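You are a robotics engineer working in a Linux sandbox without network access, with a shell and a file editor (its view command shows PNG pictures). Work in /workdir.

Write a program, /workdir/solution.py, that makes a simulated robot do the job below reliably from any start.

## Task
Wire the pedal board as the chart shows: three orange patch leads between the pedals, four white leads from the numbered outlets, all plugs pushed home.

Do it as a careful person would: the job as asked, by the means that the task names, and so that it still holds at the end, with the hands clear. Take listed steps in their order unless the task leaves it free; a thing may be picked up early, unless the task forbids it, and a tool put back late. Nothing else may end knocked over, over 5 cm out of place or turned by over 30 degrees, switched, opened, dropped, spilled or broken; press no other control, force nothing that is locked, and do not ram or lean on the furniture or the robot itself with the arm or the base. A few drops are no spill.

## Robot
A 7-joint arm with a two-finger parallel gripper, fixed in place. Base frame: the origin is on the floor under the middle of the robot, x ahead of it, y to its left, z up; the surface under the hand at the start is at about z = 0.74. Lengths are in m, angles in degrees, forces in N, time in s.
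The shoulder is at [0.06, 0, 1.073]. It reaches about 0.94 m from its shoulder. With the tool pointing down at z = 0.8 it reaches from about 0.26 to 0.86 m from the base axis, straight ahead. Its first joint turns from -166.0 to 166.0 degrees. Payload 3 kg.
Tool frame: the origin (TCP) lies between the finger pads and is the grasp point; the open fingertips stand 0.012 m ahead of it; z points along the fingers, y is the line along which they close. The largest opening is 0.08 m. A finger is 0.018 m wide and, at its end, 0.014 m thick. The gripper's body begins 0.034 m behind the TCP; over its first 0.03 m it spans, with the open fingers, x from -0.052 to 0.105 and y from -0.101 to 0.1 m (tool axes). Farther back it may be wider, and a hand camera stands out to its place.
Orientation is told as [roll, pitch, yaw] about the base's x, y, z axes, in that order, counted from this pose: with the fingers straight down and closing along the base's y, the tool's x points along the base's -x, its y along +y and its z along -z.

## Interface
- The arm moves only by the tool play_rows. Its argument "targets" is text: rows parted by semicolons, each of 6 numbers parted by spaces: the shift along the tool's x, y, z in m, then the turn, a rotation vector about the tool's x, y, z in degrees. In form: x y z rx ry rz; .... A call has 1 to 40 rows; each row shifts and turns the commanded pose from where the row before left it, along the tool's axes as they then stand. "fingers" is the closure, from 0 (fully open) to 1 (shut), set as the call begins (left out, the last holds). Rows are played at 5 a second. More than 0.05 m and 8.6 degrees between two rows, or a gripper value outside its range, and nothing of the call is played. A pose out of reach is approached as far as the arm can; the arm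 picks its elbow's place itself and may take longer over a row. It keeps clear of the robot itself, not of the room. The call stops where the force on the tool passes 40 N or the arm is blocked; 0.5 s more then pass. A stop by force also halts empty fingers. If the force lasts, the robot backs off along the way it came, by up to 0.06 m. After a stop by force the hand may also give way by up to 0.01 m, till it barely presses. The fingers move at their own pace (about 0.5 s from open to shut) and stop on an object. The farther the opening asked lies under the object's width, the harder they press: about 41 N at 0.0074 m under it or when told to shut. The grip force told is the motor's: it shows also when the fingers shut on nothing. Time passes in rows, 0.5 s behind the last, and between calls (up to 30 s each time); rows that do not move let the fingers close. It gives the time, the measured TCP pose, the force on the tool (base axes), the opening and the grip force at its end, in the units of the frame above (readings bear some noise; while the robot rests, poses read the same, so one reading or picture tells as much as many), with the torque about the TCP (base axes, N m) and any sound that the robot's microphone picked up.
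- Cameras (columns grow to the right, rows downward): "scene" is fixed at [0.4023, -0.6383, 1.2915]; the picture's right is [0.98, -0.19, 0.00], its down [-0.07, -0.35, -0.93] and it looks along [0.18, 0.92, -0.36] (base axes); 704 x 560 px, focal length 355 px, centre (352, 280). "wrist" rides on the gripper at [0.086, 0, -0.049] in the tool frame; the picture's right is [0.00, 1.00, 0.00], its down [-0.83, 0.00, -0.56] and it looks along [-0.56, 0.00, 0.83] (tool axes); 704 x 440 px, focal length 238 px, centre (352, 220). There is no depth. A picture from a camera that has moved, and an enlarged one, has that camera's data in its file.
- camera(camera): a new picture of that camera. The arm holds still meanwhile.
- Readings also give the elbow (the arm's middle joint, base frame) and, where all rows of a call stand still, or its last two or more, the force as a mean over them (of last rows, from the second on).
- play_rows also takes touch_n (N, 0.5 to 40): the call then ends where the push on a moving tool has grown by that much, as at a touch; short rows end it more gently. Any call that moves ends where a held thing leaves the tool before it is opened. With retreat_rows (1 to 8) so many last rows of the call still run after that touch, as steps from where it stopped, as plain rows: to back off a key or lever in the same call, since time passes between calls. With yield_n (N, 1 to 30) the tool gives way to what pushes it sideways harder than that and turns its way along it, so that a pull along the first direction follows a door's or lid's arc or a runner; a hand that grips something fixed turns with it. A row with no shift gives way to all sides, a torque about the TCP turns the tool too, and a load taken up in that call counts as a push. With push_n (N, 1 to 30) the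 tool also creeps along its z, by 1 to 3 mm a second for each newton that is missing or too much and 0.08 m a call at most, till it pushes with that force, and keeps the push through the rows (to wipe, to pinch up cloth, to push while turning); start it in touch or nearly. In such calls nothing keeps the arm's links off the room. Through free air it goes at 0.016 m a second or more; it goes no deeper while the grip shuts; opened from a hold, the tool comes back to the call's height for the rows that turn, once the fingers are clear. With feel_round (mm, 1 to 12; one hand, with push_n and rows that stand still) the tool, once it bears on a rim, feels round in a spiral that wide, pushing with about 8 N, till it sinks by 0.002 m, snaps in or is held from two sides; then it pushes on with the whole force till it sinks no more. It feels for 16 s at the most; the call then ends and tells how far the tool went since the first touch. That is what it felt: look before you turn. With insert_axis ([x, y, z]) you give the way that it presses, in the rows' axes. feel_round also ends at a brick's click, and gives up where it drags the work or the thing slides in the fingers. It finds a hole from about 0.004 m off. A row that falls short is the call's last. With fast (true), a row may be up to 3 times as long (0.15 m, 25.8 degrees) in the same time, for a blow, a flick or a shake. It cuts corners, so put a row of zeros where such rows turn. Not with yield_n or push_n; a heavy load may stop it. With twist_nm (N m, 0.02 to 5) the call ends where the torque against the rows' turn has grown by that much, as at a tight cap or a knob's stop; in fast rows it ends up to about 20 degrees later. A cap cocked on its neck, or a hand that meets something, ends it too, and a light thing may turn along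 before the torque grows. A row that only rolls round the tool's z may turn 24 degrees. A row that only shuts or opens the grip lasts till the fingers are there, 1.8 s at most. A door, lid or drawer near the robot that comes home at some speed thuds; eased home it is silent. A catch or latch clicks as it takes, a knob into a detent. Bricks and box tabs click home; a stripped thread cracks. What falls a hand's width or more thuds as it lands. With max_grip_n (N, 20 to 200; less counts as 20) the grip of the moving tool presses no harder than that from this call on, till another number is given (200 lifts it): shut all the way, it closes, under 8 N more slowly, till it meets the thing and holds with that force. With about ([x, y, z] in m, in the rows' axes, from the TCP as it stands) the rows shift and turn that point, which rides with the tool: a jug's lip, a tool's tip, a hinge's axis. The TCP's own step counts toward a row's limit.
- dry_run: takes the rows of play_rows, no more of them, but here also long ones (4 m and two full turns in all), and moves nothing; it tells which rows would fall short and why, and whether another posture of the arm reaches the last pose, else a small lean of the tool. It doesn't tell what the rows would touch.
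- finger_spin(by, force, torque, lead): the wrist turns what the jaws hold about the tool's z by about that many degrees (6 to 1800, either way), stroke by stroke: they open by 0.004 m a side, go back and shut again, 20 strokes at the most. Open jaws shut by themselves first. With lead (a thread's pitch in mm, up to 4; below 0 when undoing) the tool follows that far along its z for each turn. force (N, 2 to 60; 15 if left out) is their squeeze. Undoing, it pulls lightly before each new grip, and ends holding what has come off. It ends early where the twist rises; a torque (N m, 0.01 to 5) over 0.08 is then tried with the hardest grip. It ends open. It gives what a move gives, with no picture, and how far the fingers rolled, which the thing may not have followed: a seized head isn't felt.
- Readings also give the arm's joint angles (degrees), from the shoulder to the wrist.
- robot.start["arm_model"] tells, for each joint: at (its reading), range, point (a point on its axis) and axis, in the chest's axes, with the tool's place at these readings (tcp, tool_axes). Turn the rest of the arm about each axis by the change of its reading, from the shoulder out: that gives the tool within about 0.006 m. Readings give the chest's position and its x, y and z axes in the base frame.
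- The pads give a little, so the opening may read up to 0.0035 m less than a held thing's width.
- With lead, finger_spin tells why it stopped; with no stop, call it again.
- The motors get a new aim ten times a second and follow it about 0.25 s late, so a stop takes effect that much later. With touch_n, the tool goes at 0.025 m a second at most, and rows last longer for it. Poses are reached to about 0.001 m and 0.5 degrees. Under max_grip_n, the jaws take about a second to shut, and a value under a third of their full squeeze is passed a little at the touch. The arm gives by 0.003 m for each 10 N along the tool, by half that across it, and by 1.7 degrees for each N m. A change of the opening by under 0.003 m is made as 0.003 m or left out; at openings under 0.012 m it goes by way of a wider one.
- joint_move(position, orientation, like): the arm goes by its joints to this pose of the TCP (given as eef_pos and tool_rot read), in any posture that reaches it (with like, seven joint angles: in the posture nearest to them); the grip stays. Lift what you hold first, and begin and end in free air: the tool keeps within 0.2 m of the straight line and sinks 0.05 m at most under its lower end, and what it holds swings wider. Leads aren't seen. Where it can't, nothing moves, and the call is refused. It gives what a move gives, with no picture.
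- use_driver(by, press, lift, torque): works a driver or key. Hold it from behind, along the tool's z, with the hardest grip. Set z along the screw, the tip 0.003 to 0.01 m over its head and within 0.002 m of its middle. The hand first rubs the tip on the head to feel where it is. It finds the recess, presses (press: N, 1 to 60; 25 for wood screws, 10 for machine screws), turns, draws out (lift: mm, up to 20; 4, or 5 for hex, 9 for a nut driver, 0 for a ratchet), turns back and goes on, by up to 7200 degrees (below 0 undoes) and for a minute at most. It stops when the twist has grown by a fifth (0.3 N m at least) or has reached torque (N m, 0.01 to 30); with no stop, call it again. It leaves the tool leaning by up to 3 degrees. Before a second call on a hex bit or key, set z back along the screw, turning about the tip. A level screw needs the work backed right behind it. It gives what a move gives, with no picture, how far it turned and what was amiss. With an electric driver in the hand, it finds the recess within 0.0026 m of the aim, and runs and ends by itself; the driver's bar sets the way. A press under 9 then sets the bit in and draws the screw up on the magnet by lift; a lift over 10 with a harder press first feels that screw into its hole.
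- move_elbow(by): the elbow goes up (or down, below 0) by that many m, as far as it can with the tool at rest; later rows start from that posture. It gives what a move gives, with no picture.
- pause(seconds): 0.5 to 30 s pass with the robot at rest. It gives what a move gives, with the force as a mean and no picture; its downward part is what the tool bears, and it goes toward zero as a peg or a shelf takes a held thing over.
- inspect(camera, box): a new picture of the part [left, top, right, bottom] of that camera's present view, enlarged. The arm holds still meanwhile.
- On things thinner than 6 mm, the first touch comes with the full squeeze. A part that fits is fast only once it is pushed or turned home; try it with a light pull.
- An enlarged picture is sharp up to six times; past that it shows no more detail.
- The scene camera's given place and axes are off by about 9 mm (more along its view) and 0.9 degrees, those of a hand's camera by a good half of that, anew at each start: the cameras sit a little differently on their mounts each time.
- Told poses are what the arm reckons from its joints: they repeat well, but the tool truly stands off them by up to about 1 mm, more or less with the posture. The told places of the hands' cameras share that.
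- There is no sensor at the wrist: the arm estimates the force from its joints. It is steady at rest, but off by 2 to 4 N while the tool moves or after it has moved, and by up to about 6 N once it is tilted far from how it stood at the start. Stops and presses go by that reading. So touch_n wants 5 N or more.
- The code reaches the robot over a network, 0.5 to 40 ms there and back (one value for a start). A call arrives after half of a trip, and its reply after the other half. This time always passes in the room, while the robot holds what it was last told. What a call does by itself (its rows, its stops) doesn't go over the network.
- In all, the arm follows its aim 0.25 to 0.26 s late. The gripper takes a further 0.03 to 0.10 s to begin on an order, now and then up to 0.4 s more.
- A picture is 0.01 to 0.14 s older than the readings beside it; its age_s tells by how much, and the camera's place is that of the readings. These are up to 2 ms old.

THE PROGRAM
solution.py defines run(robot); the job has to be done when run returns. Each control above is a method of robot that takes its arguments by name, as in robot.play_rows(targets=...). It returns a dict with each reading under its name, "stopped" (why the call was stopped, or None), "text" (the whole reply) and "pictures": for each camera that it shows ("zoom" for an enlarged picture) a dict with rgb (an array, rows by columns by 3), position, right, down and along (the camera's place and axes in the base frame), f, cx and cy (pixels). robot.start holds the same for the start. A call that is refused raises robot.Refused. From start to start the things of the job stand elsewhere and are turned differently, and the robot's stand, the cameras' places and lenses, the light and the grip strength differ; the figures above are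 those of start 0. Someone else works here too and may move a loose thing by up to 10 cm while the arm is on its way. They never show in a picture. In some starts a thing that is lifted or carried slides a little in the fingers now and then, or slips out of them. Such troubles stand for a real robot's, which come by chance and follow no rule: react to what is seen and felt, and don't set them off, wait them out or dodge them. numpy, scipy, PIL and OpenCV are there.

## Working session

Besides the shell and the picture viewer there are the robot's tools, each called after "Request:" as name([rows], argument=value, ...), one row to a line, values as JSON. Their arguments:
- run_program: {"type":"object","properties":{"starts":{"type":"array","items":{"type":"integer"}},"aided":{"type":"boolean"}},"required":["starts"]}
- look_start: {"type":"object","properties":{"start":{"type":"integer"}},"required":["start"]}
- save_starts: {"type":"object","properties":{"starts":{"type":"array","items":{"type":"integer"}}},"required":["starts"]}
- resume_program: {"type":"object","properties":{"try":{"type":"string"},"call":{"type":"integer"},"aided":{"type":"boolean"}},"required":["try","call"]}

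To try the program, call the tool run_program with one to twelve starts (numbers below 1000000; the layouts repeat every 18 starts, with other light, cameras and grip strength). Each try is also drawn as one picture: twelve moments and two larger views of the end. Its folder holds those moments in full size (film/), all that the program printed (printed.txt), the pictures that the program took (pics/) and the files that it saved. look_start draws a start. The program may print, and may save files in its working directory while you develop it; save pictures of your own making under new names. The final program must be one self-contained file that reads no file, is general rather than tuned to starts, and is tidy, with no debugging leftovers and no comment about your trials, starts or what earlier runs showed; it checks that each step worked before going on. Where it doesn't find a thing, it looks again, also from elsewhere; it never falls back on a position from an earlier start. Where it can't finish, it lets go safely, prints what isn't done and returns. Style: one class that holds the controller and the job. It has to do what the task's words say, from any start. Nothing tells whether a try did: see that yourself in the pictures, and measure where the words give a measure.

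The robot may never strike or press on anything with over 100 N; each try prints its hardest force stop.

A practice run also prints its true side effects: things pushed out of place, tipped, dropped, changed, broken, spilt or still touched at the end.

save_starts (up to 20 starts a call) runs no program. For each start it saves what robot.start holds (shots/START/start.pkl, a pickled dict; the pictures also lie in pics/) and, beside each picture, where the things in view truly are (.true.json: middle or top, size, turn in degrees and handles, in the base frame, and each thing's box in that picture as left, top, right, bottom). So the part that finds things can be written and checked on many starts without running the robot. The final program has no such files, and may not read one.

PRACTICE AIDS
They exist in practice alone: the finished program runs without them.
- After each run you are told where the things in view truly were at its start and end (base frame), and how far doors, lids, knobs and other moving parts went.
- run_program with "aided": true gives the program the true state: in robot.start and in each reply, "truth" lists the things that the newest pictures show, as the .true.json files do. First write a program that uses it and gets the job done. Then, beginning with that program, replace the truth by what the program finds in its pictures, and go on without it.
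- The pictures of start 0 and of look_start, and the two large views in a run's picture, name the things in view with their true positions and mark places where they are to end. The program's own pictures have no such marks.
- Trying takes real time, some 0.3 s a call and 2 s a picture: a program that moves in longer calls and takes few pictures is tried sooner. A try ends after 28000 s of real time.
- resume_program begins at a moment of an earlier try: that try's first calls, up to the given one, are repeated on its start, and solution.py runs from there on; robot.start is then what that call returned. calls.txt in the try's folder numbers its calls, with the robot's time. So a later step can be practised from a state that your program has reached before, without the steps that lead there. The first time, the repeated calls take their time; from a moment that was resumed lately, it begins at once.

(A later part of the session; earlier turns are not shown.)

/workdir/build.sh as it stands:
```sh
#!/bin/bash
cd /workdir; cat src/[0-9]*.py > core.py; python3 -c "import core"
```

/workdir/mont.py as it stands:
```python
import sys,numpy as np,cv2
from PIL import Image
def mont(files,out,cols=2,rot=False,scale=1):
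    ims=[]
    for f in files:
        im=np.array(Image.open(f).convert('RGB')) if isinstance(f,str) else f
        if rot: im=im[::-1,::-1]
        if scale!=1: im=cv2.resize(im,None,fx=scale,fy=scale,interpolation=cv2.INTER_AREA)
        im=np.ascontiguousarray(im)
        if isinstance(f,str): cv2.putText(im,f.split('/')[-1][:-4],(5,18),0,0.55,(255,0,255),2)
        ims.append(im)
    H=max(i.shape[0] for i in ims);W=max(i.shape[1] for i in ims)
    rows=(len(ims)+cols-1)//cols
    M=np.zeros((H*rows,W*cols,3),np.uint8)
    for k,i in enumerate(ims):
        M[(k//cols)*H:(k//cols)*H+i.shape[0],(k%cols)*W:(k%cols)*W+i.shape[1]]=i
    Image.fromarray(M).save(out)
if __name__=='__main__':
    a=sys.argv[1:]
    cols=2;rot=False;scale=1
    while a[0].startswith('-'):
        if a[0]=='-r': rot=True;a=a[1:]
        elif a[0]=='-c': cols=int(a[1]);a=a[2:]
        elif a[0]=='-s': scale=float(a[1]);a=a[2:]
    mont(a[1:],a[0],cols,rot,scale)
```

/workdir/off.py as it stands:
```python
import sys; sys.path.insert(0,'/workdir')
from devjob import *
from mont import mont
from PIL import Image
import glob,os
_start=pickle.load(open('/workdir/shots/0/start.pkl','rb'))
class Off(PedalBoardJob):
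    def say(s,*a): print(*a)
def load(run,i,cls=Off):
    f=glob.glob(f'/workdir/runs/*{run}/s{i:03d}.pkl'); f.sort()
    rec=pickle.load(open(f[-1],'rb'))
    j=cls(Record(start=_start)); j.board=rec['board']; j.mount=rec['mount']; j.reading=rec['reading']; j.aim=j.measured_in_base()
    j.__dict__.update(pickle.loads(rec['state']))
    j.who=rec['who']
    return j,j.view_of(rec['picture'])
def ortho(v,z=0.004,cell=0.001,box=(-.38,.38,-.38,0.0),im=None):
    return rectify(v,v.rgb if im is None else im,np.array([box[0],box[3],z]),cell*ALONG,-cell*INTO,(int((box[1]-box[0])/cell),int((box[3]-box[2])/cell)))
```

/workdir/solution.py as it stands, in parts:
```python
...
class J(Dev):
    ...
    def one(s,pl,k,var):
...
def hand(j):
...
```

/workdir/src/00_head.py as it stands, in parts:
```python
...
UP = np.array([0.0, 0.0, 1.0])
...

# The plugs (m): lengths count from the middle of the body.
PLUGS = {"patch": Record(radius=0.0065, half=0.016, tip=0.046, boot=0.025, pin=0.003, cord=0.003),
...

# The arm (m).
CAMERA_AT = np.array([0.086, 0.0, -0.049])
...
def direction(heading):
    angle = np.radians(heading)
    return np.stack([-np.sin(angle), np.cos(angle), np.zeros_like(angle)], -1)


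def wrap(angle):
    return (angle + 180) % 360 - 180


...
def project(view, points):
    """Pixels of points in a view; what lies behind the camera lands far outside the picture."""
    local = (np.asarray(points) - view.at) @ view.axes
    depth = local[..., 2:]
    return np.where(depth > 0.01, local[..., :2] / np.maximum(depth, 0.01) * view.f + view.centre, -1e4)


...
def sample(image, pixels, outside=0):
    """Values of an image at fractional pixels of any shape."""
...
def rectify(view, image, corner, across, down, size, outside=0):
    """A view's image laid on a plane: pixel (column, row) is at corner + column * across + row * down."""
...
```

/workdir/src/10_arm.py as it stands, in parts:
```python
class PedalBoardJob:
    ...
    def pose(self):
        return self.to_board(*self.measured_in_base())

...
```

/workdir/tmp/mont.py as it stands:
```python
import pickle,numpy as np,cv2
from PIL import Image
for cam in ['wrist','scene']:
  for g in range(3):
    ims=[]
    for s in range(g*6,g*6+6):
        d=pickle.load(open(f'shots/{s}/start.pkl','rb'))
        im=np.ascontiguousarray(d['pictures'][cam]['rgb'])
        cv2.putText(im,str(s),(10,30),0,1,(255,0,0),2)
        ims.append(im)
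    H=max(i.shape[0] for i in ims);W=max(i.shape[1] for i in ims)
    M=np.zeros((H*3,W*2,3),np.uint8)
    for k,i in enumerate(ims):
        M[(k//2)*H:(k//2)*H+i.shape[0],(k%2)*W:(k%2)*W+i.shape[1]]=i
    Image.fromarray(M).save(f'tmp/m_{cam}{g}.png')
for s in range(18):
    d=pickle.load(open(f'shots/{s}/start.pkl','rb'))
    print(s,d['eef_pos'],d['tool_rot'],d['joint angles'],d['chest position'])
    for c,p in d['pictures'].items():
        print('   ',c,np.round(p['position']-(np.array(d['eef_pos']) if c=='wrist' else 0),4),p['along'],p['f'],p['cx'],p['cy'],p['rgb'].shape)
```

Request:
run_program(starts=[8,26,44,14,32,18,10,6], aided=true)

```text
start 8: the program ran to its end; ended at 15 s after 14 calls; force stops 0; side effects: none; picture: runs/008_start8/film.png
truly, at the start (base frame, m): power lead middle [0.035, 0.504, 0.742]; power plug middle [0.089, 0.605, 0.745], turned 142.0 degrees; power plug middle [0.121, 0.579, 0.745], turned 142.0 degrees; patch lead middle [0.059, 0.462, 0.745]; patch plug middle [0.155, 0.538, 0.746], turned 121.0 degrees; patch plug middle [0.174, 0.505, 0.746], turned 119.0 degrees; power lead middle [0.237, 0.415, 0.742]; power plug middle [0.275, 0.522, 0.745], turned 150.0 degrees; power plug middle [0.311, 0.502, 0.745], turned 150.0 degrees; patch lead middle [0.203, 0.333, 0.744]; patch plug middle [0.288, 0.423, 0.746], turned 130.0 degrees; patch plug middle [0.312, 0.391, 0.746], turned 127.0 degrees; power lead middle [0.3, 0.345, 0.742]; power plug middle [0.385, 0.425, 0.745], turned 115.0 degrees; power plug middle [0.403, 0.387, 0.745], turned 115.0 degrees; patch lead middle [0.382, 0.228, 0.743]
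truly, at the end (base frame, m): power lead middle [0.035, 0.504, 0.742]; power plug middle [0.089, 0.605, 0.745], turned 142.0 degrees; power plug middle [0.121, 0.579, 0.745], turned 142.0 degrees; patch lead middle [0.059, 0.462, 0.745]; patch plug middle [0.155, 0.538, 0.746], turned 121.0 degrees; patch plug middle [0.174, 0.505, 0.746], turned 119.0 degrees; power lead middle [0.237, 0.415, 0.742]; power plug middle [0.275, 0.522, 0.745], turned 150.0 degrees; power plug middle [0.311, 0.502, 0.745], turned 150.0 degrees; patch lead middle [0.203, 0.333, 0.744]; patch plug middle [0.288, 0.423, 0.746], turned 130.0 degrees; patch plug middle [0.312, 0.391, 0.746], turned 127.0 degrees; power lead middle [0.3, 0.345, 0.742]; power plug middle [0.385, 0.425, 0.745], turned 115.0 degrees; power plug middle [0.403, 0.387, 0.745], turned 115.0 degrees; patch lead middle [0.382, 0.228, 0.743]

start 26: the program ran to its end; ended at 15 s after 14 calls; force stops 0; side effects: none; picture: runs/008_start26/film.png
truly, at the start (base frame, m): power lead middle [0.035, 0.504, 0.742]; power plug middle [0.089, 0.605, 0.745], turned 142.0 degrees; power plug middle [0.121, 0.579, 0.745], turned 142.0 degrees; patch lead middle [0.059, 0.462, 0.745]; patch plug middle [0.155, 0.538, 0.746], turned 121.0 degrees; patch plug middle [0.174, 0.505, 0.746], turned 119.0 degrees; power lead middle [0.237, 0.415, 0.742]; power plug middle [0.275, 0.522, 0.745], turned 150.0 degrees; power plug middle [0.311, 0.502, 0.745], turned 150.0 degrees; patch lead middle [0.203, 0.333, 0.744]; patch plug middle [0.288, 0.423, 0.746], turned 130.0 degrees; patch plug middle [0.312, 0.391, 0.746], turned 127.0 degrees; power lead middle [0.3, 0.345, 0.742]; power plug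 middle [0.385, 0.425, 0.745], turned 115.0 degrees; power plug middle [0.403, 0.387, 0.745], turned 115.0 degrees; patch lead middle [0.382, 0.228, 0.743]
truly, at the end (base frame, m): power lead middle [0.035, 0.504, 0.742]; power plug middle [0.089, 0.605, 0.745], turned 142.0 degrees; power plug middle [0.121, 0.579, 0.745], turned 142.0 degrees; patch lead middle [0.059, 0.462, 0.745]; patch plug middle [0.155, 0.538, 0.746], turned 121.0 degrees; patch plug middle [0.174, 0.505, 0.746], turned 119.0 degrees; power lead middle [0.237, 0.415, 0.742]; power plug middle [0.275, 0.522, 0.745], turned 150.0 degrees; power plug middle [0.311, 0.502, 0.745], turned 150.0 degrees; patch lead middle [0.203, 0.333, 0.744]; patch plug middle [0.288, 0.423, 0.746], turned 130.0 degrees; patch plug middle [0.312, 0.391, 0.746], turned 127.0 degrees; power lead middle [0.3, 0.345, 0.742]; power plug middle [0.385, 0.425, 0.745], turned 115.0 degrees; power plug middle [0.403, 0.387, 0.745], turned 115.0 degrees; patch lead middle [0.382, 0.228, 0.743]

start 44: the program ran to its end; ended at 15 s after 14 calls; force stops 0; side effects: none; picture: runs/008_start44/film.png
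truly, at the start (base frame, m): power lead middle [0.035, 0.504, 0.742]; power plug middle [0.089, 0.605, 0.745], turned 142.0 degrees; power plug middle [0.121, 0.579, 0.745], turned 142.0 degrees; patch lead middle [0.059, 0.462, 0.745]; patch plug middle [0.155, 0.538, 0.746], turned 121.0 degrees; patch plug middle [0.174, 0.505, 0.746], turned 119.0 degrees; power lead middle [0.237, 0.415, 0.742]; power plug middle [0.275, 0.522, 0.745], turned 150.0 degrees; power plug middle [0.311, 0.502, 0.745], turned 150.0 degrees; patch lead middle [0.203, 0.333, 0.744]; patch plug middle [0.288, 0.423, 0.746], turned 130.0 degrees; patch plug middle [0.312, 0.391, 0.746], turned 127.0 degrees; power lead middle [0.3, 0.345, 0.742]; power plug middle [0.385, 0.425, 0.745], turned 115.0 degrees; power plug middle [0.403, 0.387, 0.745], turned 115.0 degrees; patch lead middle [0.382, 0.228, 0.743]
truly, at the end (base frame, m): power lead middle [0.035, 0.504, 0.742]; power plug middle [0.089, 0.605, 0.745], turned 142.0 degrees; power plug middle [0.121, 0.579, 0.745], turned 142.0 degrees; patch lead middle [0.059, 0.462, 0.745]; patch plug middle [0.155, 0.538, 0.746], turned 121.0 degrees; patch plug middle [0.174, 0.505, 0.746], turned 119.0 degrees; power lead middle [0.237, 0.415, 0.742]; power plug middle [0.275, 0.522, 0.745], turned 150.0 degrees; power plug middle [0.311, 0.502, 0.745], turned 150.0 degrees; patch lead middle [0.203, 0.333, 0.744]; patch plug middle [0.288, 0.423, 0.746], turned 130.0 degrees; patch plug middle [0.312, 0.391, 0.746], turned 127.0 degrees; power lead middle [0.3, 0.345, 0.742]; power plug middle [0.385, 0.425, 0.745], turned 115.0 degrees; power plug middle [0.403, 0.387, 0.745], turned 115.0 degrees; patch lead middle [0.382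, 0.228, 0.743]

start 14: the program ran to its end; ended at 15 s after 14 calls; force stops 0; side effects: none; picture: runs/008_start14/film.png
truly, at the start (base frame, m): power lead middle [0.076, 0.646, 0.742]; power plug middle [0.128, 0.753, 0.745], turned 150.0 degrees; power plug middle [0.153, 0.722, 0.745], turned 145.0 degrees; patch lead middle [0.145, 0.618, 0.743]; patch plug middle [0.212, 0.72, 0.746], turned 139.0 degrees; patch plug middle [0.242, 0.695, 0.746], turned 137.0 degrees; power lead middle [0.222, 0.598, 0.742]; power plug middle [0.296, 0.685, 0.745], turned 129.0 degrees; power plug middle [0.322, 0.653, 0.745], turned 129.0 degrees; patch lead middle [0.264, 0.529, 0.743]; patch plug middle [0.349, 0.618, 0.746], turned 127.0 degrees; patch plug middle [0.375, 0.584, 0.746], turned 127.0 degrees; power lead middle [0.29, 0.45, 0.742]; power plug middle [0.372, 0.53, 0.745], turned 123.0 degrees; power plug middle [0.395, 0.495, 0.745], turned 123.0 degrees; patch lead middle [0.361, 0.38, 0.743]
truly, at the end (base frame, m): power lead middle [0.076, 0.646, 0.742]; power plug middle [0.128, 0.753, 0.745], turned 150.0 degrees; power plug middle [0.153, 0.722, 0.745], turned 145.0 degrees; patch lead middle [0.145, 0.618, 0.743]; patch plug middle [0.212, 0.72, 0.746], turned 139.0 degrees; patch plug middle [0.242, 0.695, 0.746], turned 137.0 degrees; power lead middle [0.222, 0.598, 0.742]; power plug middle [0.296, 0.685, 0.745], turned 129.0 degrees; power plug middle [0.322, 0.653, 0.745], turned 129.0 degrees; patch lead middle [0.264, 0.529, 0.743]; patch plug middle [0.349, 0.618, 0.746], turned 127.0 degrees; patch plug middle [0.375, 0.584, 0.746], turned 127.0 degrees; power lead middle [0.29, 0.45, 0.742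]; power plug middle [0.372, 0.53, 0.745], turned 123.0 degrees; power plug middle [0.395, 0.495, 0.745], turned 123.0 degrees; patch lead middle [0.361, 0.38, 0.743]

start 32: the program ran to its end; ended at 15 s after 14 calls; force stops 0; side effects: none; picture: runs/008_start32/film.png
truly, at the start (base frame, m): power lead middle [0.076, 0.646, 0.742]; power plug middle [0.128, 0.753, 0.745], turned 150.0 degrees; power plug middle [0.153, 0.722, 0.745], turned 145.0 degrees; patch lead middle [0.145, 0.618, 0.743]; patch plug middle [0.212, 0.72, 0.746], turned 139.0 degrees; patch plug middle [0.242, 0.695, 0.746], turned 137.0 degrees; power lead middle [0.222, 0.598, 0.742]; power plug middle [0.296, 0.685, 0.745], turned 129.0 degrees; power plug middle [0.322, 0.653, 0.745], turned 129.0 degrees; patch lead middle [0.264, 0.529, 0.743]; patch plug middle [0.349, 0.618, 0.746], turned 127.0 degrees; patch plug middle [0.375, 0.584, 0.746], turned 127.0 degrees; power lead middle [0.29, 0.45, 0.742]; power plug middle [0.372, 0.53, 0.745], turned 123.0 degrees; power plug middle [0.395, 0.495, 0.745], turned 123.0 degrees; patch lead middle [0.361, 0.38, 0.743]
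truly, at the end (base frame, m): power lead middle [0.076, 0.646, 0.742]; power plug middle [0.128, 0.753, 0.745], turned 150.0 degrees; power plug middle [0.153, 0.722, 0.745], turned 145.0 degrees; patch lead middle [0.145, 0.618, 0.743]; patch plug middle [0.212, 0.72, 0.746], turned 139.0 degrees; patch plug middle [0.242, 0.695, 0.746], turned 137.0 degrees; power lead middle [0.222, 0.598, 0.742]; power plug middle [0.296, 0.685, 0.745], turned 129.0 degrees; power plug middle [0.322, 0.653, 0.745], turned 129.0 degrees; patch lead middle [0.264, 0.529, 0.743]; patch plug middle [0.349, 0.618, 0.746], turned 127.0 degrees; patch plug middle [0.375, 0.584, 0.746], turned 127.0 degrees; power lead middle [0.29, 0.45, 0.742]; power plug middle [0.372, 0.53, 0.745], turned 123.0 degrees; power plug middle [0.395, 0.495, 0.745], turned 123.0 degrees; patch lead middle [0.361, 0.38, 0.743]

start 18: the program ran to its end; ended at 22 s after 18 calls; force stops 0; side effects: none; picture: runs/008_start18/film.png
truly, at the start (base frame, m): power lead middle [0.075, 0.468, 0.742]; power plug middle [0.14, 0.562, 0.745], turned 135.0 degrees; power plug middle [0.169, 0.532, 0.745], turned 135.0 degrees; patch lead middle [0.136, 0.497, 0.744]; patch plug middle [0.216, 0.591, 0.746], turned 131.0 degrees; patch plug middle [0.242, 0.56, 0.746], turned 129.0 degrees; power lead middle [0.201, 0.424, 0.742]; power plug middle [0.269, 0.52, 0.745], turned 142.0 degrees; power plug middle [0.287, 0.49, 0.745], turned 136.0 degrees; patch lead middle [0.269, 0.395, 0.743]; patch plug middle [0.353, 0.485, 0.746], turned 128.0 degrees; patch plug middle [0.379, 0.452, 0.746], turned 126.0 degrees; power lead middle [0.34, 0.313, 0.742]; power plug middle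 [0.405, 0.407, 0.745], turned 134.0 degrees; power plug middle [0.435, 0.377, 0.745], turned 134.0 degrees; patch lead middle [0.431, 0.245, 0.743]
truly, at the end (base frame, m): power lead middle [0.075, 0.468, 0.742]; power plug middle [0.14, 0.562, 0.745], turned 135.0 degrees; power plug middle [0.169, 0.532, 0.745], turned 135.0 degrees; patch lead middle [0.136, 0.497, 0.744]; patch plug middle [0.216, 0.591, 0.746], turned 131.0 degrees; patch plug middle [0.242, 0.56, 0.746], turned 129.0 degrees; power lead middle [0.201, 0.424, 0.742]; power plug middle [0.269, 0.52, 0.745], turned 142.0 degrees; power plug middle [0.287, 0.49, 0.745], turned 136.0 degrees; patch lead middle [0.269, 0.395, 0.743]; patch plug middle [0.353, 0.485, 0.746], turned 128.0 degrees; patch plug middle [0.379, 0.452, 0.746], turned 126.0 degrees; power lead middle [0.34, 0.313, 0.742]; power plug middle [0.405, 0.407, 0.745], turned 134.0 degrees; power plug middle [0.435, 0.377, 0.745], turned 134.0 degrees; patch lead middle [0.431, 0.245, 0.743]

start 10: the program ran to its end; ended at 15 s after 14 calls; force stops 0; side effects: none; picture: runs/008_start10/film.png
truly, at the start (base frame, m): power lead middle [0.26, 0.603, 0.742]; power plug middle [0.333, 0.691, 0.745], turned 129.0 degrees; power plug middle [0.36, 0.659, 0.745], turned 129.0 degrees; patch lead middle [0.271, 0.48, 0.743]; patch plug middle [0.338, 0.584, 0.746], turned 138.0 degrees; patch plug middle [0.369, 0.556, 0.746], turned 138.0 degrees; power lead middle [0.39, 0.425, 0.742]; power plug middle [0.434, 0.53, 0.745], turned 146.0 degrees; power plug middle [0.469, 0.507, 0.745], turned 146.0 degrees; patch lead middle [0.404, 0.342, 0.744]; patch plug middle [0.464, 0.449, 0.746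], turned 141.0 degrees; patch plug middle [0.497, 0.424, 0.746], turned 139.0 degrees; power lead middle [0.469, 0.397, 0.742]; power plug middle [0.517, 0.501, 0.745], turned 144.0 degrees; power plug middle [0.551, 0.476, 0.745], turned 144.0 degrees; patch lead middle [0.553, 0.278, 0.743]
truly, at the end (base frame, m): power lead middle [0.26, 0.603, 0.742]; power plug middle [0.333, 0.691, 0.745], turned 129.0 degrees; power plug middle [0.36, 0.659, 0.745], turned 129.0 degrees; patch lead middle [0.271, 0.48, 0.743]; patch plug middle [0.338, 0.584, 0.746], turned 138.0 degrees; patch plug middle [0.369, 0.556, 0.746], turned 138.0 degrees; power lead middle [0.39, 0.425, 0.742]; power plug middle [0.434, 0.53, 0.745], turned 146.0 degrees; power plug middle [0.469, 0.507, 0.745], turned 146.0 degrees; patch lead middle [0.404, 0.342, 0.744]; patch plug middle [0.464, 0.449, 0.746], turned 141.0 degrees; patch plug middle [0.497, 0.424, 0.746], turned 139.0 degrees; power lead middle [0.469, 0.397, 0.742]; power plug middle [0.517, 0.501, 0.745], turned 144.0 degrees; power plug middle [0.551, 0.476, 0.745], turned 144.0 degrees; patch lead middle [0.553, 0.278, 0.743]

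start 6: the program ran to its end; ended at 15 s after 14 calls; force stops 0; side effects: none; picture: runs/008_start6/film.png
truly, at the start (base frame, m): power lead middle [0.087, 0.583, 0.742]; power plug middle [0.106, 0.695, 0.745], turned 157.0 degrees; power plug middle [0.145, 0.68, 0.745], turned 156.0 degrees; patch lead middle [0.123, 0.578, 0.746]; patch plug middle [0.204, 0.672, 0.746], turned 131.0 degrees; patch plug middle [0.229, 0.64, 0.746], turned 129.0 degrees; power lead middle [0.242, 0.526, 0.742]; power plug middle [0.277, 0.635, 0.745], turned 151.0 degrees; power plug middle [0.314, 0.615, 0.745], turned 151.0 degrees; patch lead middle [0.238, 0.454, 0.745]; patch plug middle [0.322, 0.544, 0.747], turned 131.0 degrees; patch plug middle [0.345, 0.513, 0.746], turned 127.0 degrees; power lead middle [0.302, 0.384, 0.742]; power plug middle [0.368, 0.476, 0.745], turned 134.0 degrees; power plug middle [0.397, 0.446, 0.745], turned 134.0 degrees; patch lead middle [0.396, 0.265, 0.743]
truly, at the end (base frame, m): power lead middle [0.087, 0.583, 0.742]; power plug middle [0.106, 0.695, 0.745], turned 157.0 degrees; power plug middle [0.145, 0.68, 0.745], turned 156.0 degrees; patch lead middle [0.123, 0.578, 0.746]; patch plug middle [0.204, 0.672, 0.746], turned 131.0 degrees; patch plug middle [0.229, 0.64, 0.746], turned 129.0 degrees; power lead middle [0.242, 0.526, 0.742]; power plug middle [0.277, 0.635, 0.745], turned 151.0 degrees; power plug middle [0.314, 0.615, 0.745], turned 151.0 degrees; patch lead middle [0.238, 0.454, 0.745]; patch plug middle [0.322, 0.544, 0.747], turned 131.0 degrees; patch plug middle [0.345, 0.513, 0.746], turned 127.0 degrees; power lead middle [0.302, 0.384, 0.742]; power plug middle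 [0.368, 0.476, 0.745], turned 134.0 degrees; power plug middle [0.397, 0.446, 0.745], turned 134.0 degrees; patch lead middle [0.396, 0.265, 0.743]
```

```bash
cd /workdir; tail -4 runs/008_start8/log.txt | cut -c1-600; cat > tmp/h.py <<'E'
import sys; sys.path.insert(0,'/workdir')
from off import *
for i in (5,6,7):
    rec=pickle.load(open('/workdir/runs/008_start8/s%03d.pkl'%i,'rb'))
    print([t['name'][:9] for t in rec['truth']])
out=pickle.load(open('/workdir/runs/008_start18/hand.pkl','rb'))
ims=[]
for v,(p,R) in out[:1]:
    im=rectify(v,v.rgb,p+R@[-0.1,0,-0.14],0.0003*R[:,0],0.0003*R[:,2],(760,560))
    for z in np.arange(-0.14,0.021,0.01):
        for x in np.arange(-0.1,0.121,0.01):
            cv2.circle(im,(int((x+0.1)/0.0003),int((z+0.14)/0.0003)),1 if abs(x)>1e-6 and abs(z)>1e-6 else 2,(255,0,255),-1)
    ims.append(im)
ims.append(out[1][0].rgb)
mont(ims,'/workdir/tmp/a.png',2)
E
python3 tmp/h.py
```

```text
  shot 6 over
  shot 7 over
PLUGS 0:(-260,-151,5|10,90) 1:(-219,-145,5|10,90) 2:(-168,-158,6|-11,90) 3:(-132,-166,6|-13,90) 4:(-74,-70,5|18,90) 5:(-34,-57,5|18,90) 6:(8,-137,6|-2,89) 7:(47,-141,6|-5,90) 8:(72,-54,5|-17,90) 9:(112,-66,5|-17,90)
truth short
['power lea', 'power plu', 'power plu', 'patch lea', 'patch plu', 'patch plu', 'power lea', 'power plu', 'power plu', 'patch lea', 'patch plu', 'patch plu', 'power lea', 'power plu', 'power plu', 'patch lea']
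['power lea', 'power plu', 'power plu', 'patch lea', 'patch plu', 'patch plu', 'power lea', 'power plu', 'power plu', 'patch lea', 'patch plu', 'patch plu', 'power lea', 'power plu', 'power plu', 'patch lea']
['power lea', 'power plu', 'power plu', 'patch lea', 'patch plu', 'patch plu', 'power lea', 'power plu', 'power plu', 'patch lea', 'patch plu', 'patch plu', 'power lea', 'power plu', 'power plu', 'patch lea']
```

View /workdir/tmp/a.png

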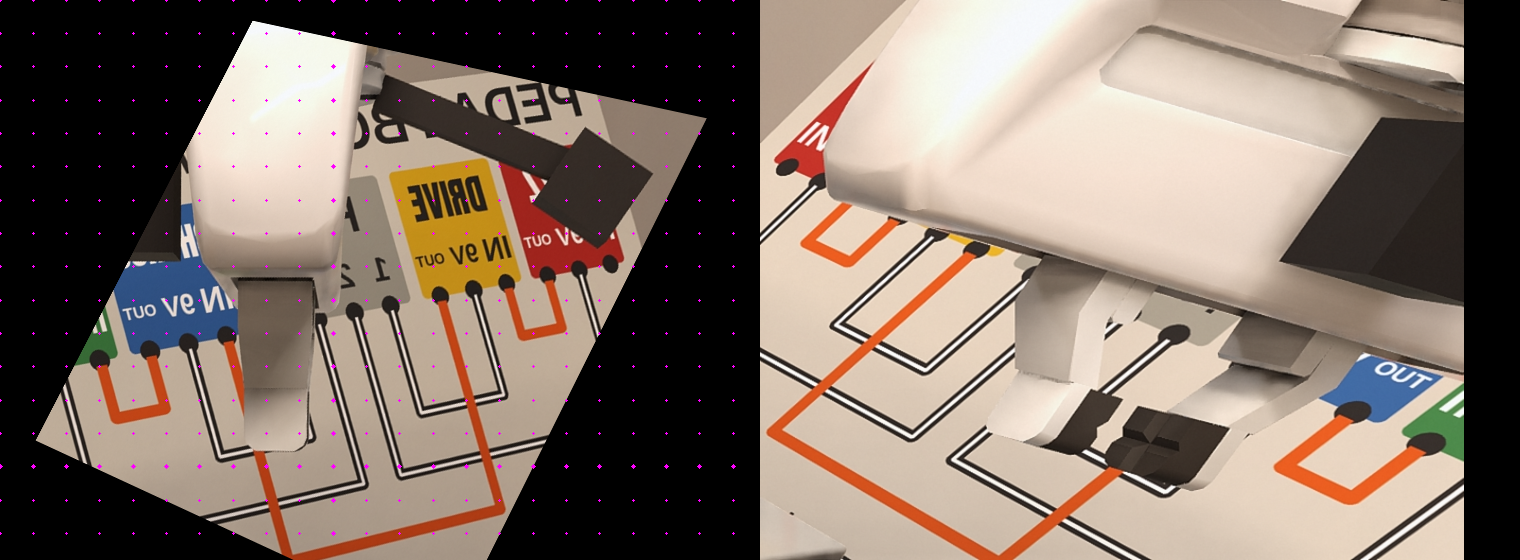

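```bash
cd /workdir && cat > tmp/h.py <<'E'
import sys; sys.path.insert(0,'/workdir')
from off import *
ims=[]
for run in ('008_start26','008_start32','008_start6'):
    j,v=load(run,5)
    o=ortho(v,z=0.005,box=(-.42,.1,-.40,0.02))
    L=np.log(o.astype(np.float32)+8)
    warm=L[...,0]-L[...,2]; warm-=np.median(warm[50:300,120:500])
    mn=o.min(2); light=np.log((mn+8.)/(cv2.medianBlur(mn,51)+8.))
    g=lambda a:cv2.cvtColor((np.clip(a,0,1)*255).astype(np.uint8),cv2.COLOR_GRAY2RGB)
    ims+=[o,g(warm/1.0+0.1),g(light/1.2+0.3)]
mont(ims,'/workdir/tmp/a.png',3)
E
python3 tmp/h.py
```

```text
(no output)
```

View /workdir/tmp/a.png

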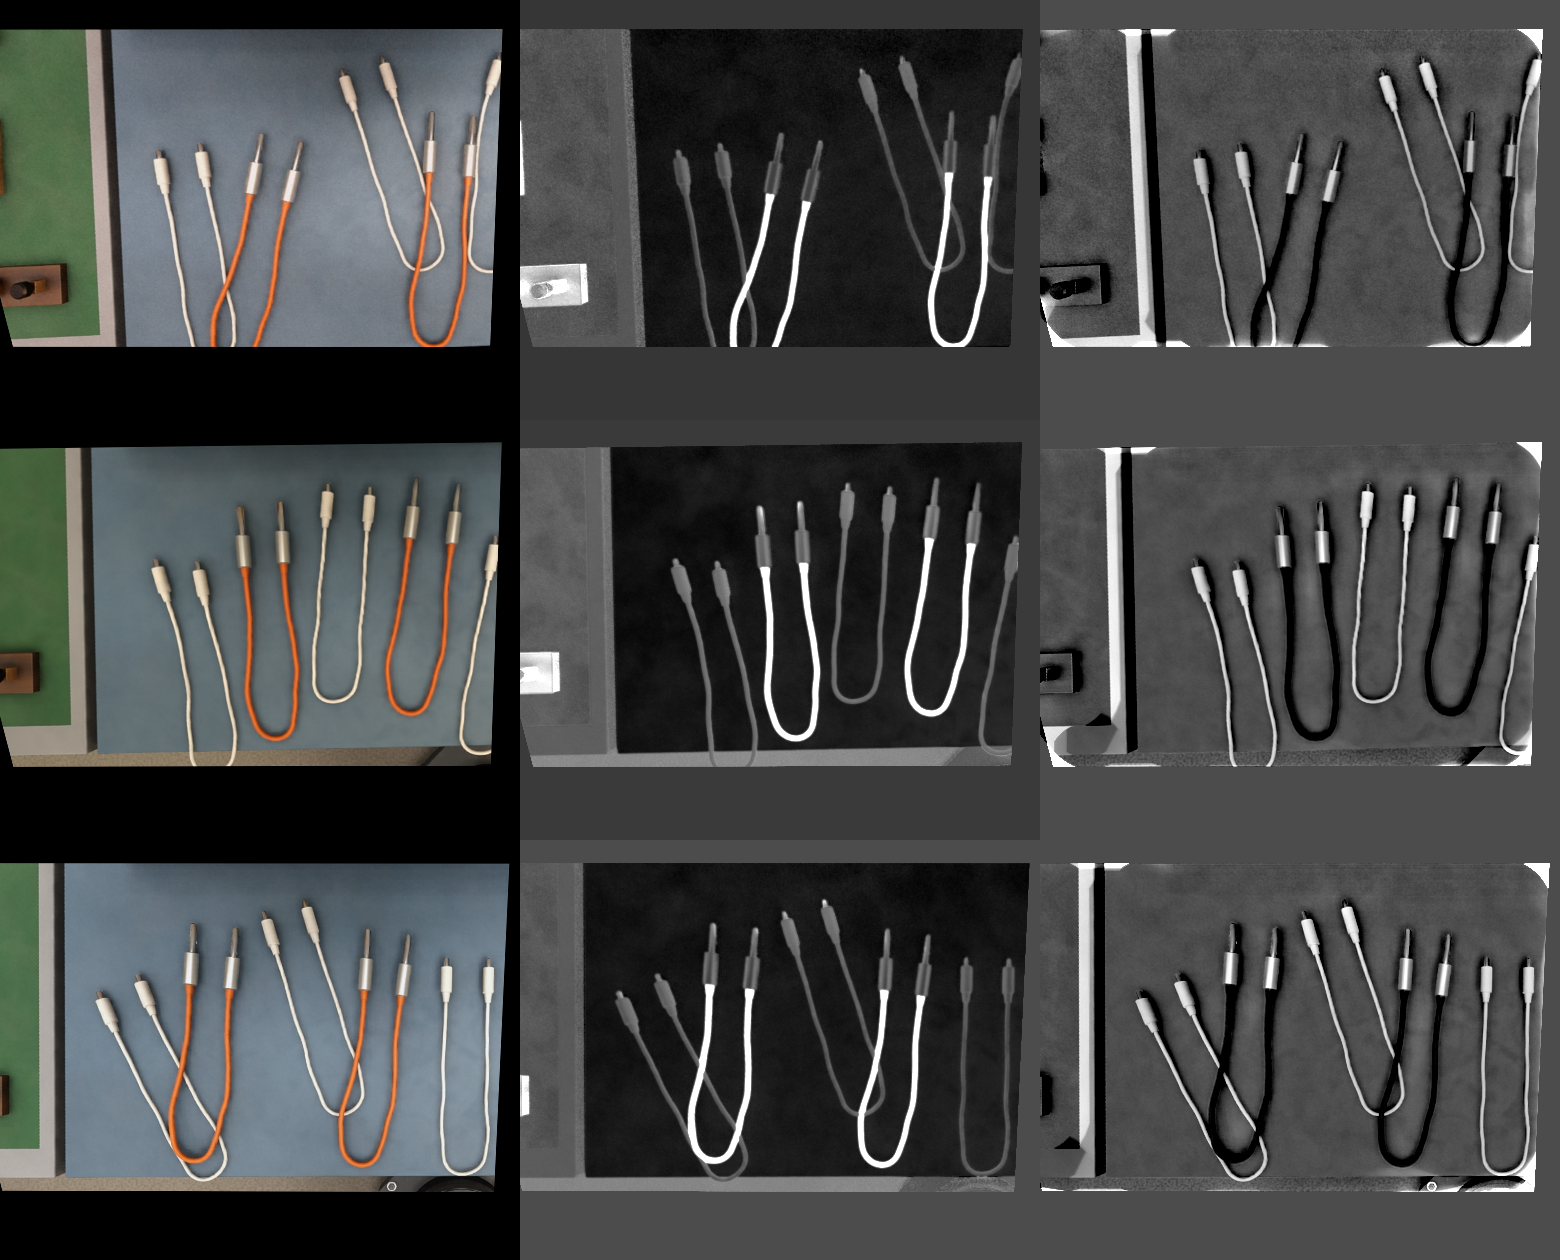

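```bash
cd /workdir && cat > tmp/h.py <<'E'
import sys; sys.path.insert(0,'/workdir')
from off import *
ims=[]
for run,kind in (('007_start0','patch'),('007_start10','power')):
    j,v=load(run,5); p,R=j.pose(); g=PLUGS[kind]
    d=-R[:,0]; d[2]=0; d/=np.linalg.norm(d); s=np.cross(d,UP)
    c=p+0.002*d; c[2]=g.radius; cell=0.00006
    o=rectify(v,v.rgb,c-0.034*d-0.010*s,cell*d,cell*s,(1450,334))
    o=cv2.convertScaleAbs(o,alpha=1.4 if kind=='patch' else 1.0)
    for u in range(-34,53):
        x=int((u+34)/0.06); cv2.line(o,(x,0),(x,14 if u%5==0 else 6),(255,255,0),1)
        if u%5==0: cv2.putText(o,str(u),(x-8,28),0,0.4,(255,255,0),1)
        if u%5==0:
            for w in range(-8,9): cv2.circle(o,(x,int((w+10)/0.06)),1,(255,0,255),-1)
    ims.append(o)
mont(ims,'/workdir/tmp/a.png',1)
E
python3 tmp/h.py
```

```text
(no output)
```

View /workdir/tmp/a.png

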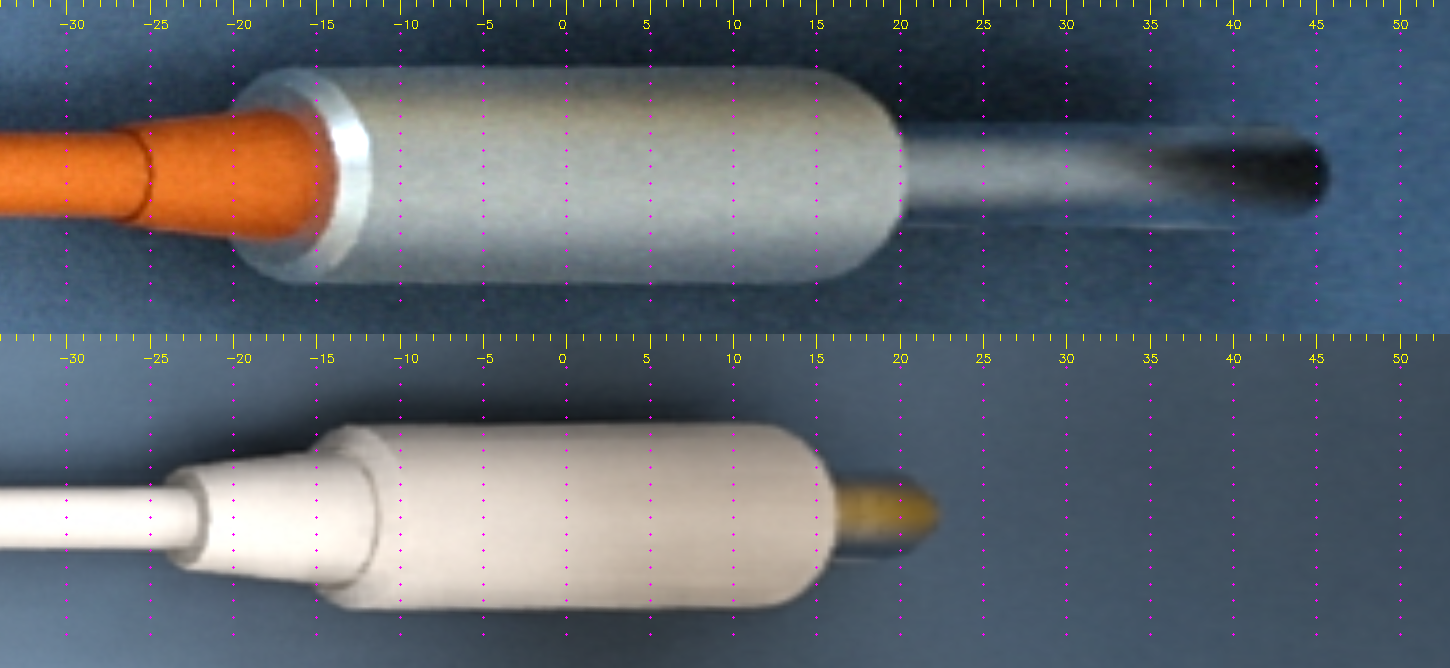

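```bash
cd /workdir && python3 - <<'E'
s=open('src/00_head.py').read()
a=s.index('# The plugs (m)'); b=s.index('# The arm (m).')
s=s[:a]+'''# The plugs (m): lengths count from the middle of the body; a rim is a place along the plug and a radius.
PLUGS = {"patch": Record(radius=0.0065, half=0.016, tip=0.046, boot=0.0255, cord=0.0025,
                         rims=np.array([[-25.5, 2.9], [-16, 4], [-15, 6.5], [15, 6.5], [17, 3.1], [42, 3]]) / 1000),
         "power": Record(radius=0.0055, half=0.01325, tip=0.02275, boot=0.0225, cord=0.0018,
                         rims=np.array([[-22.5, 3], [-13.25, 4], [-12.4, 5.5], [12.4, 5.5], [14, 2.7], [20, 2.6]]) / 1000)}
CORD_LENGTH = 0.36

'''+s[b:]
s=s.replace('''def wrap(angle):''','''def heading_of(vector):
    return np.degrees(np.arctan2(-vector[..., 0], vector[..., 1]))


def unit(vector):
    return vector / np.linalg.norm(vector, axis=-1, keepdims=True)


def grid(*ranges):
    return np.stack(np.meshgrid(*ranges, indexing="ij"), -1).reshape(-1, len(ranges))


def wrap(angle):''')
open('src/00_head.py','w').write(s)
E
cat > src/30_fit.py <<'E'
    # ------------------------------------------------------------------ a plug's exact pose

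    @staticmethod
    def outline(kind, held):
        """Edge points of a plug and their tangents, as (along, toward the eye, sideways), with weights."""
        rims = PLUGS[kind].rims
        points, tangents, weights = [], [], []
        for (along, radius), weight in zip(rims, (0.7, 1, 1, 1.5, 0, 0.4)):
            for angle in np.radians(np.linspace(-66, 66, 9)) if weight else ():
                points.append([along, radius * np.cos(angle), radius * np.sin(angle)])
                tangents.append([0, -np.sin(angle), np.cos(angle)])
                weights.append(weight)
        for first, count in ((0, 4), (2, 0 if held else 10), (4, 4 if kind == "patch" else 0)):
            run = rims[first + 1] - rims[first]
            for share, side in itertools.product(np.linspace(0.1, 0.9, count), (-1, 1)):
                along, radius = rims[first] + share * run
                points.append([along, 0, side * radius])
                tangents.append([run[0], 0, side * run[1]])
                weights.append(0.5 if first == 4 else 1.0)
        for angle in np.radians([-115, -95, -80, 80, 95, 115]):
            points.append([rims[2, 0], rims[2, 1] * np.cos(angle), rims[2, 1] * np.sin(angle)])
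            tangents.append([0, -np.sin(angle), np.cos(angle)])
            weights.append(1.0)
        return np.array(points), unit(np.array(tangents)), np.array(weights) / np.sum(weights)

    @staticmethod
    def edge_field(view, grain):
        """Edges of a picture as doubled-angle vectors, of a length near one wherever an edge is distinct."""
        image = cv2.GaussianBlur(np.log(view.rgb.astype(np.float32) + 12), (0, 0), grain)
        gx, gy = (cv2.Sobel(image, -1, *order, scale=grain / 8) for order in ((1, 0), (0, 1)))
        xx, yy, xy = (gx * gx).sum(2), (gy * gy).sum(2), (gx * gy).sum(2)
        strength = np.sqrt(xx + yy) + 1e-6
        scale = strength * (strength + 0.04)
        return cv2.merge([(yy - xx) / scale, -2 * xy / scale])

    def outline_match(self, view, field, outline, places, axes):
        """How well each of many poses of a plug lies on the edges of a view."""
        points, tangents, weights = outline
        sideways = unit(np.cross(axes, view.at - places))
        frames = np.stack([axes, np.cross(sideways, axes), sideways], 1)
        spots = places[:, None] + points @ frames
        pixels = project(view, spots)
        dx, dy = np.moveaxis(project(view, spots + 0.0005 * tangents @ frames) - pixels, -1, 0)
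        edges = sample(field, pixels)
        return ((edges[..., 0] * (dx * dx - dy * dy) + edges[..., 1] * 2 * dx * dy) / (dx * dx + dy * dy + 1e-9)) @ weights

    def fit_outline(self, views, kind, pose_of, spread, held=False):
        """Searches, coarse to fine, the offsets for which pose_of lays a plug on the edges; gives them and the match."""
        outline = self.outline(kind, held)
        middle = pose_of(np.zeros((1, len(spread))))[0][0]
        scales = [view.f / np.linalg.norm(middle - view.at) for view in views]
        fields = [self.edge_field(view, max(0.00012 * scale, 0.9)) for view, scale in zip(views, scales)]
        random = np.random.default_rng(0)
        offsets = random.normal(size=(6000, len(spread))) * spread
        offsets[0] = 0
        for blur in (0.0005, 0.0004, 0.0003, 0.0002, 0.00015, 0.0001, 0.0001, 0.0001):
            places, axes = pose_of(offsets)
            match = np.mean([self.outline_match(view, cv2.GaussianBlur(field, (0, 0), blur * scale), outline, places, axes)
                             for view, field, scale in zip(views, fields, scales)], 0)
            order = np.argsort(0.003 * np.square(offsets / spread).sum(1) - match)[:40]
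            best, score = offsets[order], match[order[0]]
            parents = best[random.integers(40, size=(3, 1200)) * np.array([[random.integers(2)], [1], [1]])]
            jitter = random.normal(size=parents[0].shape) * np.array(spread) * blur / 0.004
            offsets = np.vstack([best, parents[0] + 0.6 * (parents[1] - parents[2]) + jitter])
        return best[:8].mean(0), score

    def fit_lying(self, views, plug, spread=(0.0015, 0.0015, 0.002, 3, 4)):
        """A plug's pose from close views, starting from a rough one."""
        def pose_of(offsets):
            pitch = np.radians(plug.pitch + offsets[:, 4:])
            return plug.at + offsets[:, :3], direction(plug.heading + offsets[:, 3]) * np.cos(pitch) + UP * np.sin(pitch)

        offsets, match = self.fit_outline(views, plug.kind, pose_of, spread)
        return Record(kind=plug.kind, at=plug.at + offsets[:3], heading=plug.heading + offsets[3],
                      pitch=plug.pitch + offsets[4], match=match)

    def fit_held(self, view, held):
        """Where a plug sits between the fingers: its middle in the tool's frame and the lean that levels it."""
        position, axes = self.pose()

        def pose_of(offsets):
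            lean = np.radians(held.lean + offsets[:, 3])
            along = np.column_stack([-np.cos(lean), np.radians(offsets[:, 4]), np.sin(lean)])
            return position + (held.at + offsets[:, :3]) @ axes.T, along @ axes.T

        offsets, match = self.fit_outline([view], held.kind, pose_of, (0.002, 0.0004, 0.0015, 5, 0.5), held=True)
        return Record(kind=held.kind, at=held.at + offsets[:3], lean=held.lean + offsets[3], skew=offsets[4], match=match)

E
./build.sh; cat >> off.py <<'E'
def draw_plug(j,v,im,kind,at,axis,held=False,col=(0,255,0),scale=1):
    pts,_,_=j.outline(kind,held); s=unit(np.cross(axis,v.at-at)); F=np.stack([axis,np.cross(s,axis),s])
    for p in project(v,at+pts@F): cv2.circle(im,(int(round(((p[0]+.5)*scale-.5)*16)),int(round(((p[1]+.5)*scale-.5)*16))),20,col,-1,cv2.LINE_AA,4)
def held_pose(j,h):
    p,R=j.pose(); a=np.radians(h.lean); return p+R@h.at,R@np.array([-np.cos(a),np.radians(getattr(h,'skew',0)),np.sin(a)])
def axis_of(pl):
    a=np.radians(pl.pitch); return direction(np.float64(pl.heading))*np.cos(a)+UP*np.sin(a)
def crop(im,c,w,h):
    return cv2.getRectSubPix(im,(w,h),(float(c[0]),float(c[1])))
E
cat > tmp/h.py <<'E'
import sys; sys.path.insert(0,'/workdir')
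from off import *
ims=[]
for run,kind,lean in (('007_start0','patch',0),('007_start8','patch',0),('007_start10','power',0),('007_start14','power',17)):
    g=PLUGS[kind]
    j,v=load(run,5); j2,v2=load(run,6); p,R=j2.pose(); h=heading_of(-R[:,0]); a=np.radians(lean)
    z=0.0012+0.012*np.cos(a)+0.009*np.sin(a)
    at=p+direction(h)*(0.002+(z-g.radius)*np.tan(a)); at[2]=g.radius
    t=time.process_time(); pl=j.fit_lying([v,v2],Record(kind=kind,at=at,heading=h,pitch=0)); print(run,(pl.at-at)*1e3,'%.2f %.2f match %.2f'%(pl.heading-h,pl.pitch,pl.match),'cpu %.2f'%(time.process_time()-t))
    im=v.rgb.copy(); draw_plug(j,v,im,kind,pl.at,axis_of(pl)); ims.append(crop(im,project(v,pl.at),300,400))
    H=Record(kind=kind,at=(at-p)@R*[1,0,1],lean=lean)
    for i in (7,8,10,11):
        j,v=load(run,i); f=j.fit_held(v,H); print('   ',i,(f.at-H.at)*1e3,'%.2f %.2f match %.2f'%(f.lean-lean,f.skew,f.match))
        if i<=8:
            im=v.rgb.copy(); q=held_pose(j,f); draw_plug(j,v,im,kind,*q,True); ims.append(crop(im,project(v,q[0]),220,400))
ims=[np.hstack(ims[k:k+3]) for k in range(0,12,3)]
mont(ims,'/workdir/tmp/a.png',2,rot=True)
E
python3 tmp/h.py
```

```text
007_start0 [ 0.65 -1.12 -0.74] -0.19 0.80 match 0.73 cpu 1.17
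    7 [ 0.93 -0.54  0.41] -0.60 0.12 match 0.69
    8 [ 0.93 -0.34  0.66] -0.23 -0.06 match 0.55
    10 [ 0.81 -0.46  0.65] -1.00 0.31 match 0.70
    11 [ 0.28 -0.57  0.84] -1.75 -0.58 match 0.68
007_start8 [ 1.56  0.15 -0.79] -0.05 1.01 match 0.66 cpu 1.09
    7 [-1.04 -1.13  1.01] -0.66 0.44 match 0.70
    8 [ 1.09 -1.09 -0.06] 0.53 0.17 match 0.53
    10 [ 0.06 -1.2   0.59] -1.16 0.17 match 0.73
    11 [ 0.43 -1.14  0.02] -1.20 0.32 match 0.70
007_start10 [ 0.68 -0.36 -0.96] 0.23 -0.02 match 0.63 cpu 1.07
    7 [-0.29  0.34 -0.27] 0.30 0.16 match 0.56
    8 [-2.87  0.31  0.95] -0.94 0.15 match 0.44
    10 [ 0.32 -0.22 -0.81] 0.18 -0.54 match 0.61
    11 [-0.29 -0.27 -0.48] 0.32 -0.56 match 0.61
007_start14 [-0.93  0.59 -1.23] 0.61 0.26 match 0.53 cpu 1.00
    7 [ 0.05  0.   -0.01] -0.08 0.15 match 0.53
    8 [-1.4   0.12 -2.57] -12.95 -0.18 match 0.56
    10 [-0.34 -0.    0.2 ] -0.25 0.07 match 0.60
    11 [ 0.49  0.31 -0.26] -0.19 0.01 match 0.60
```

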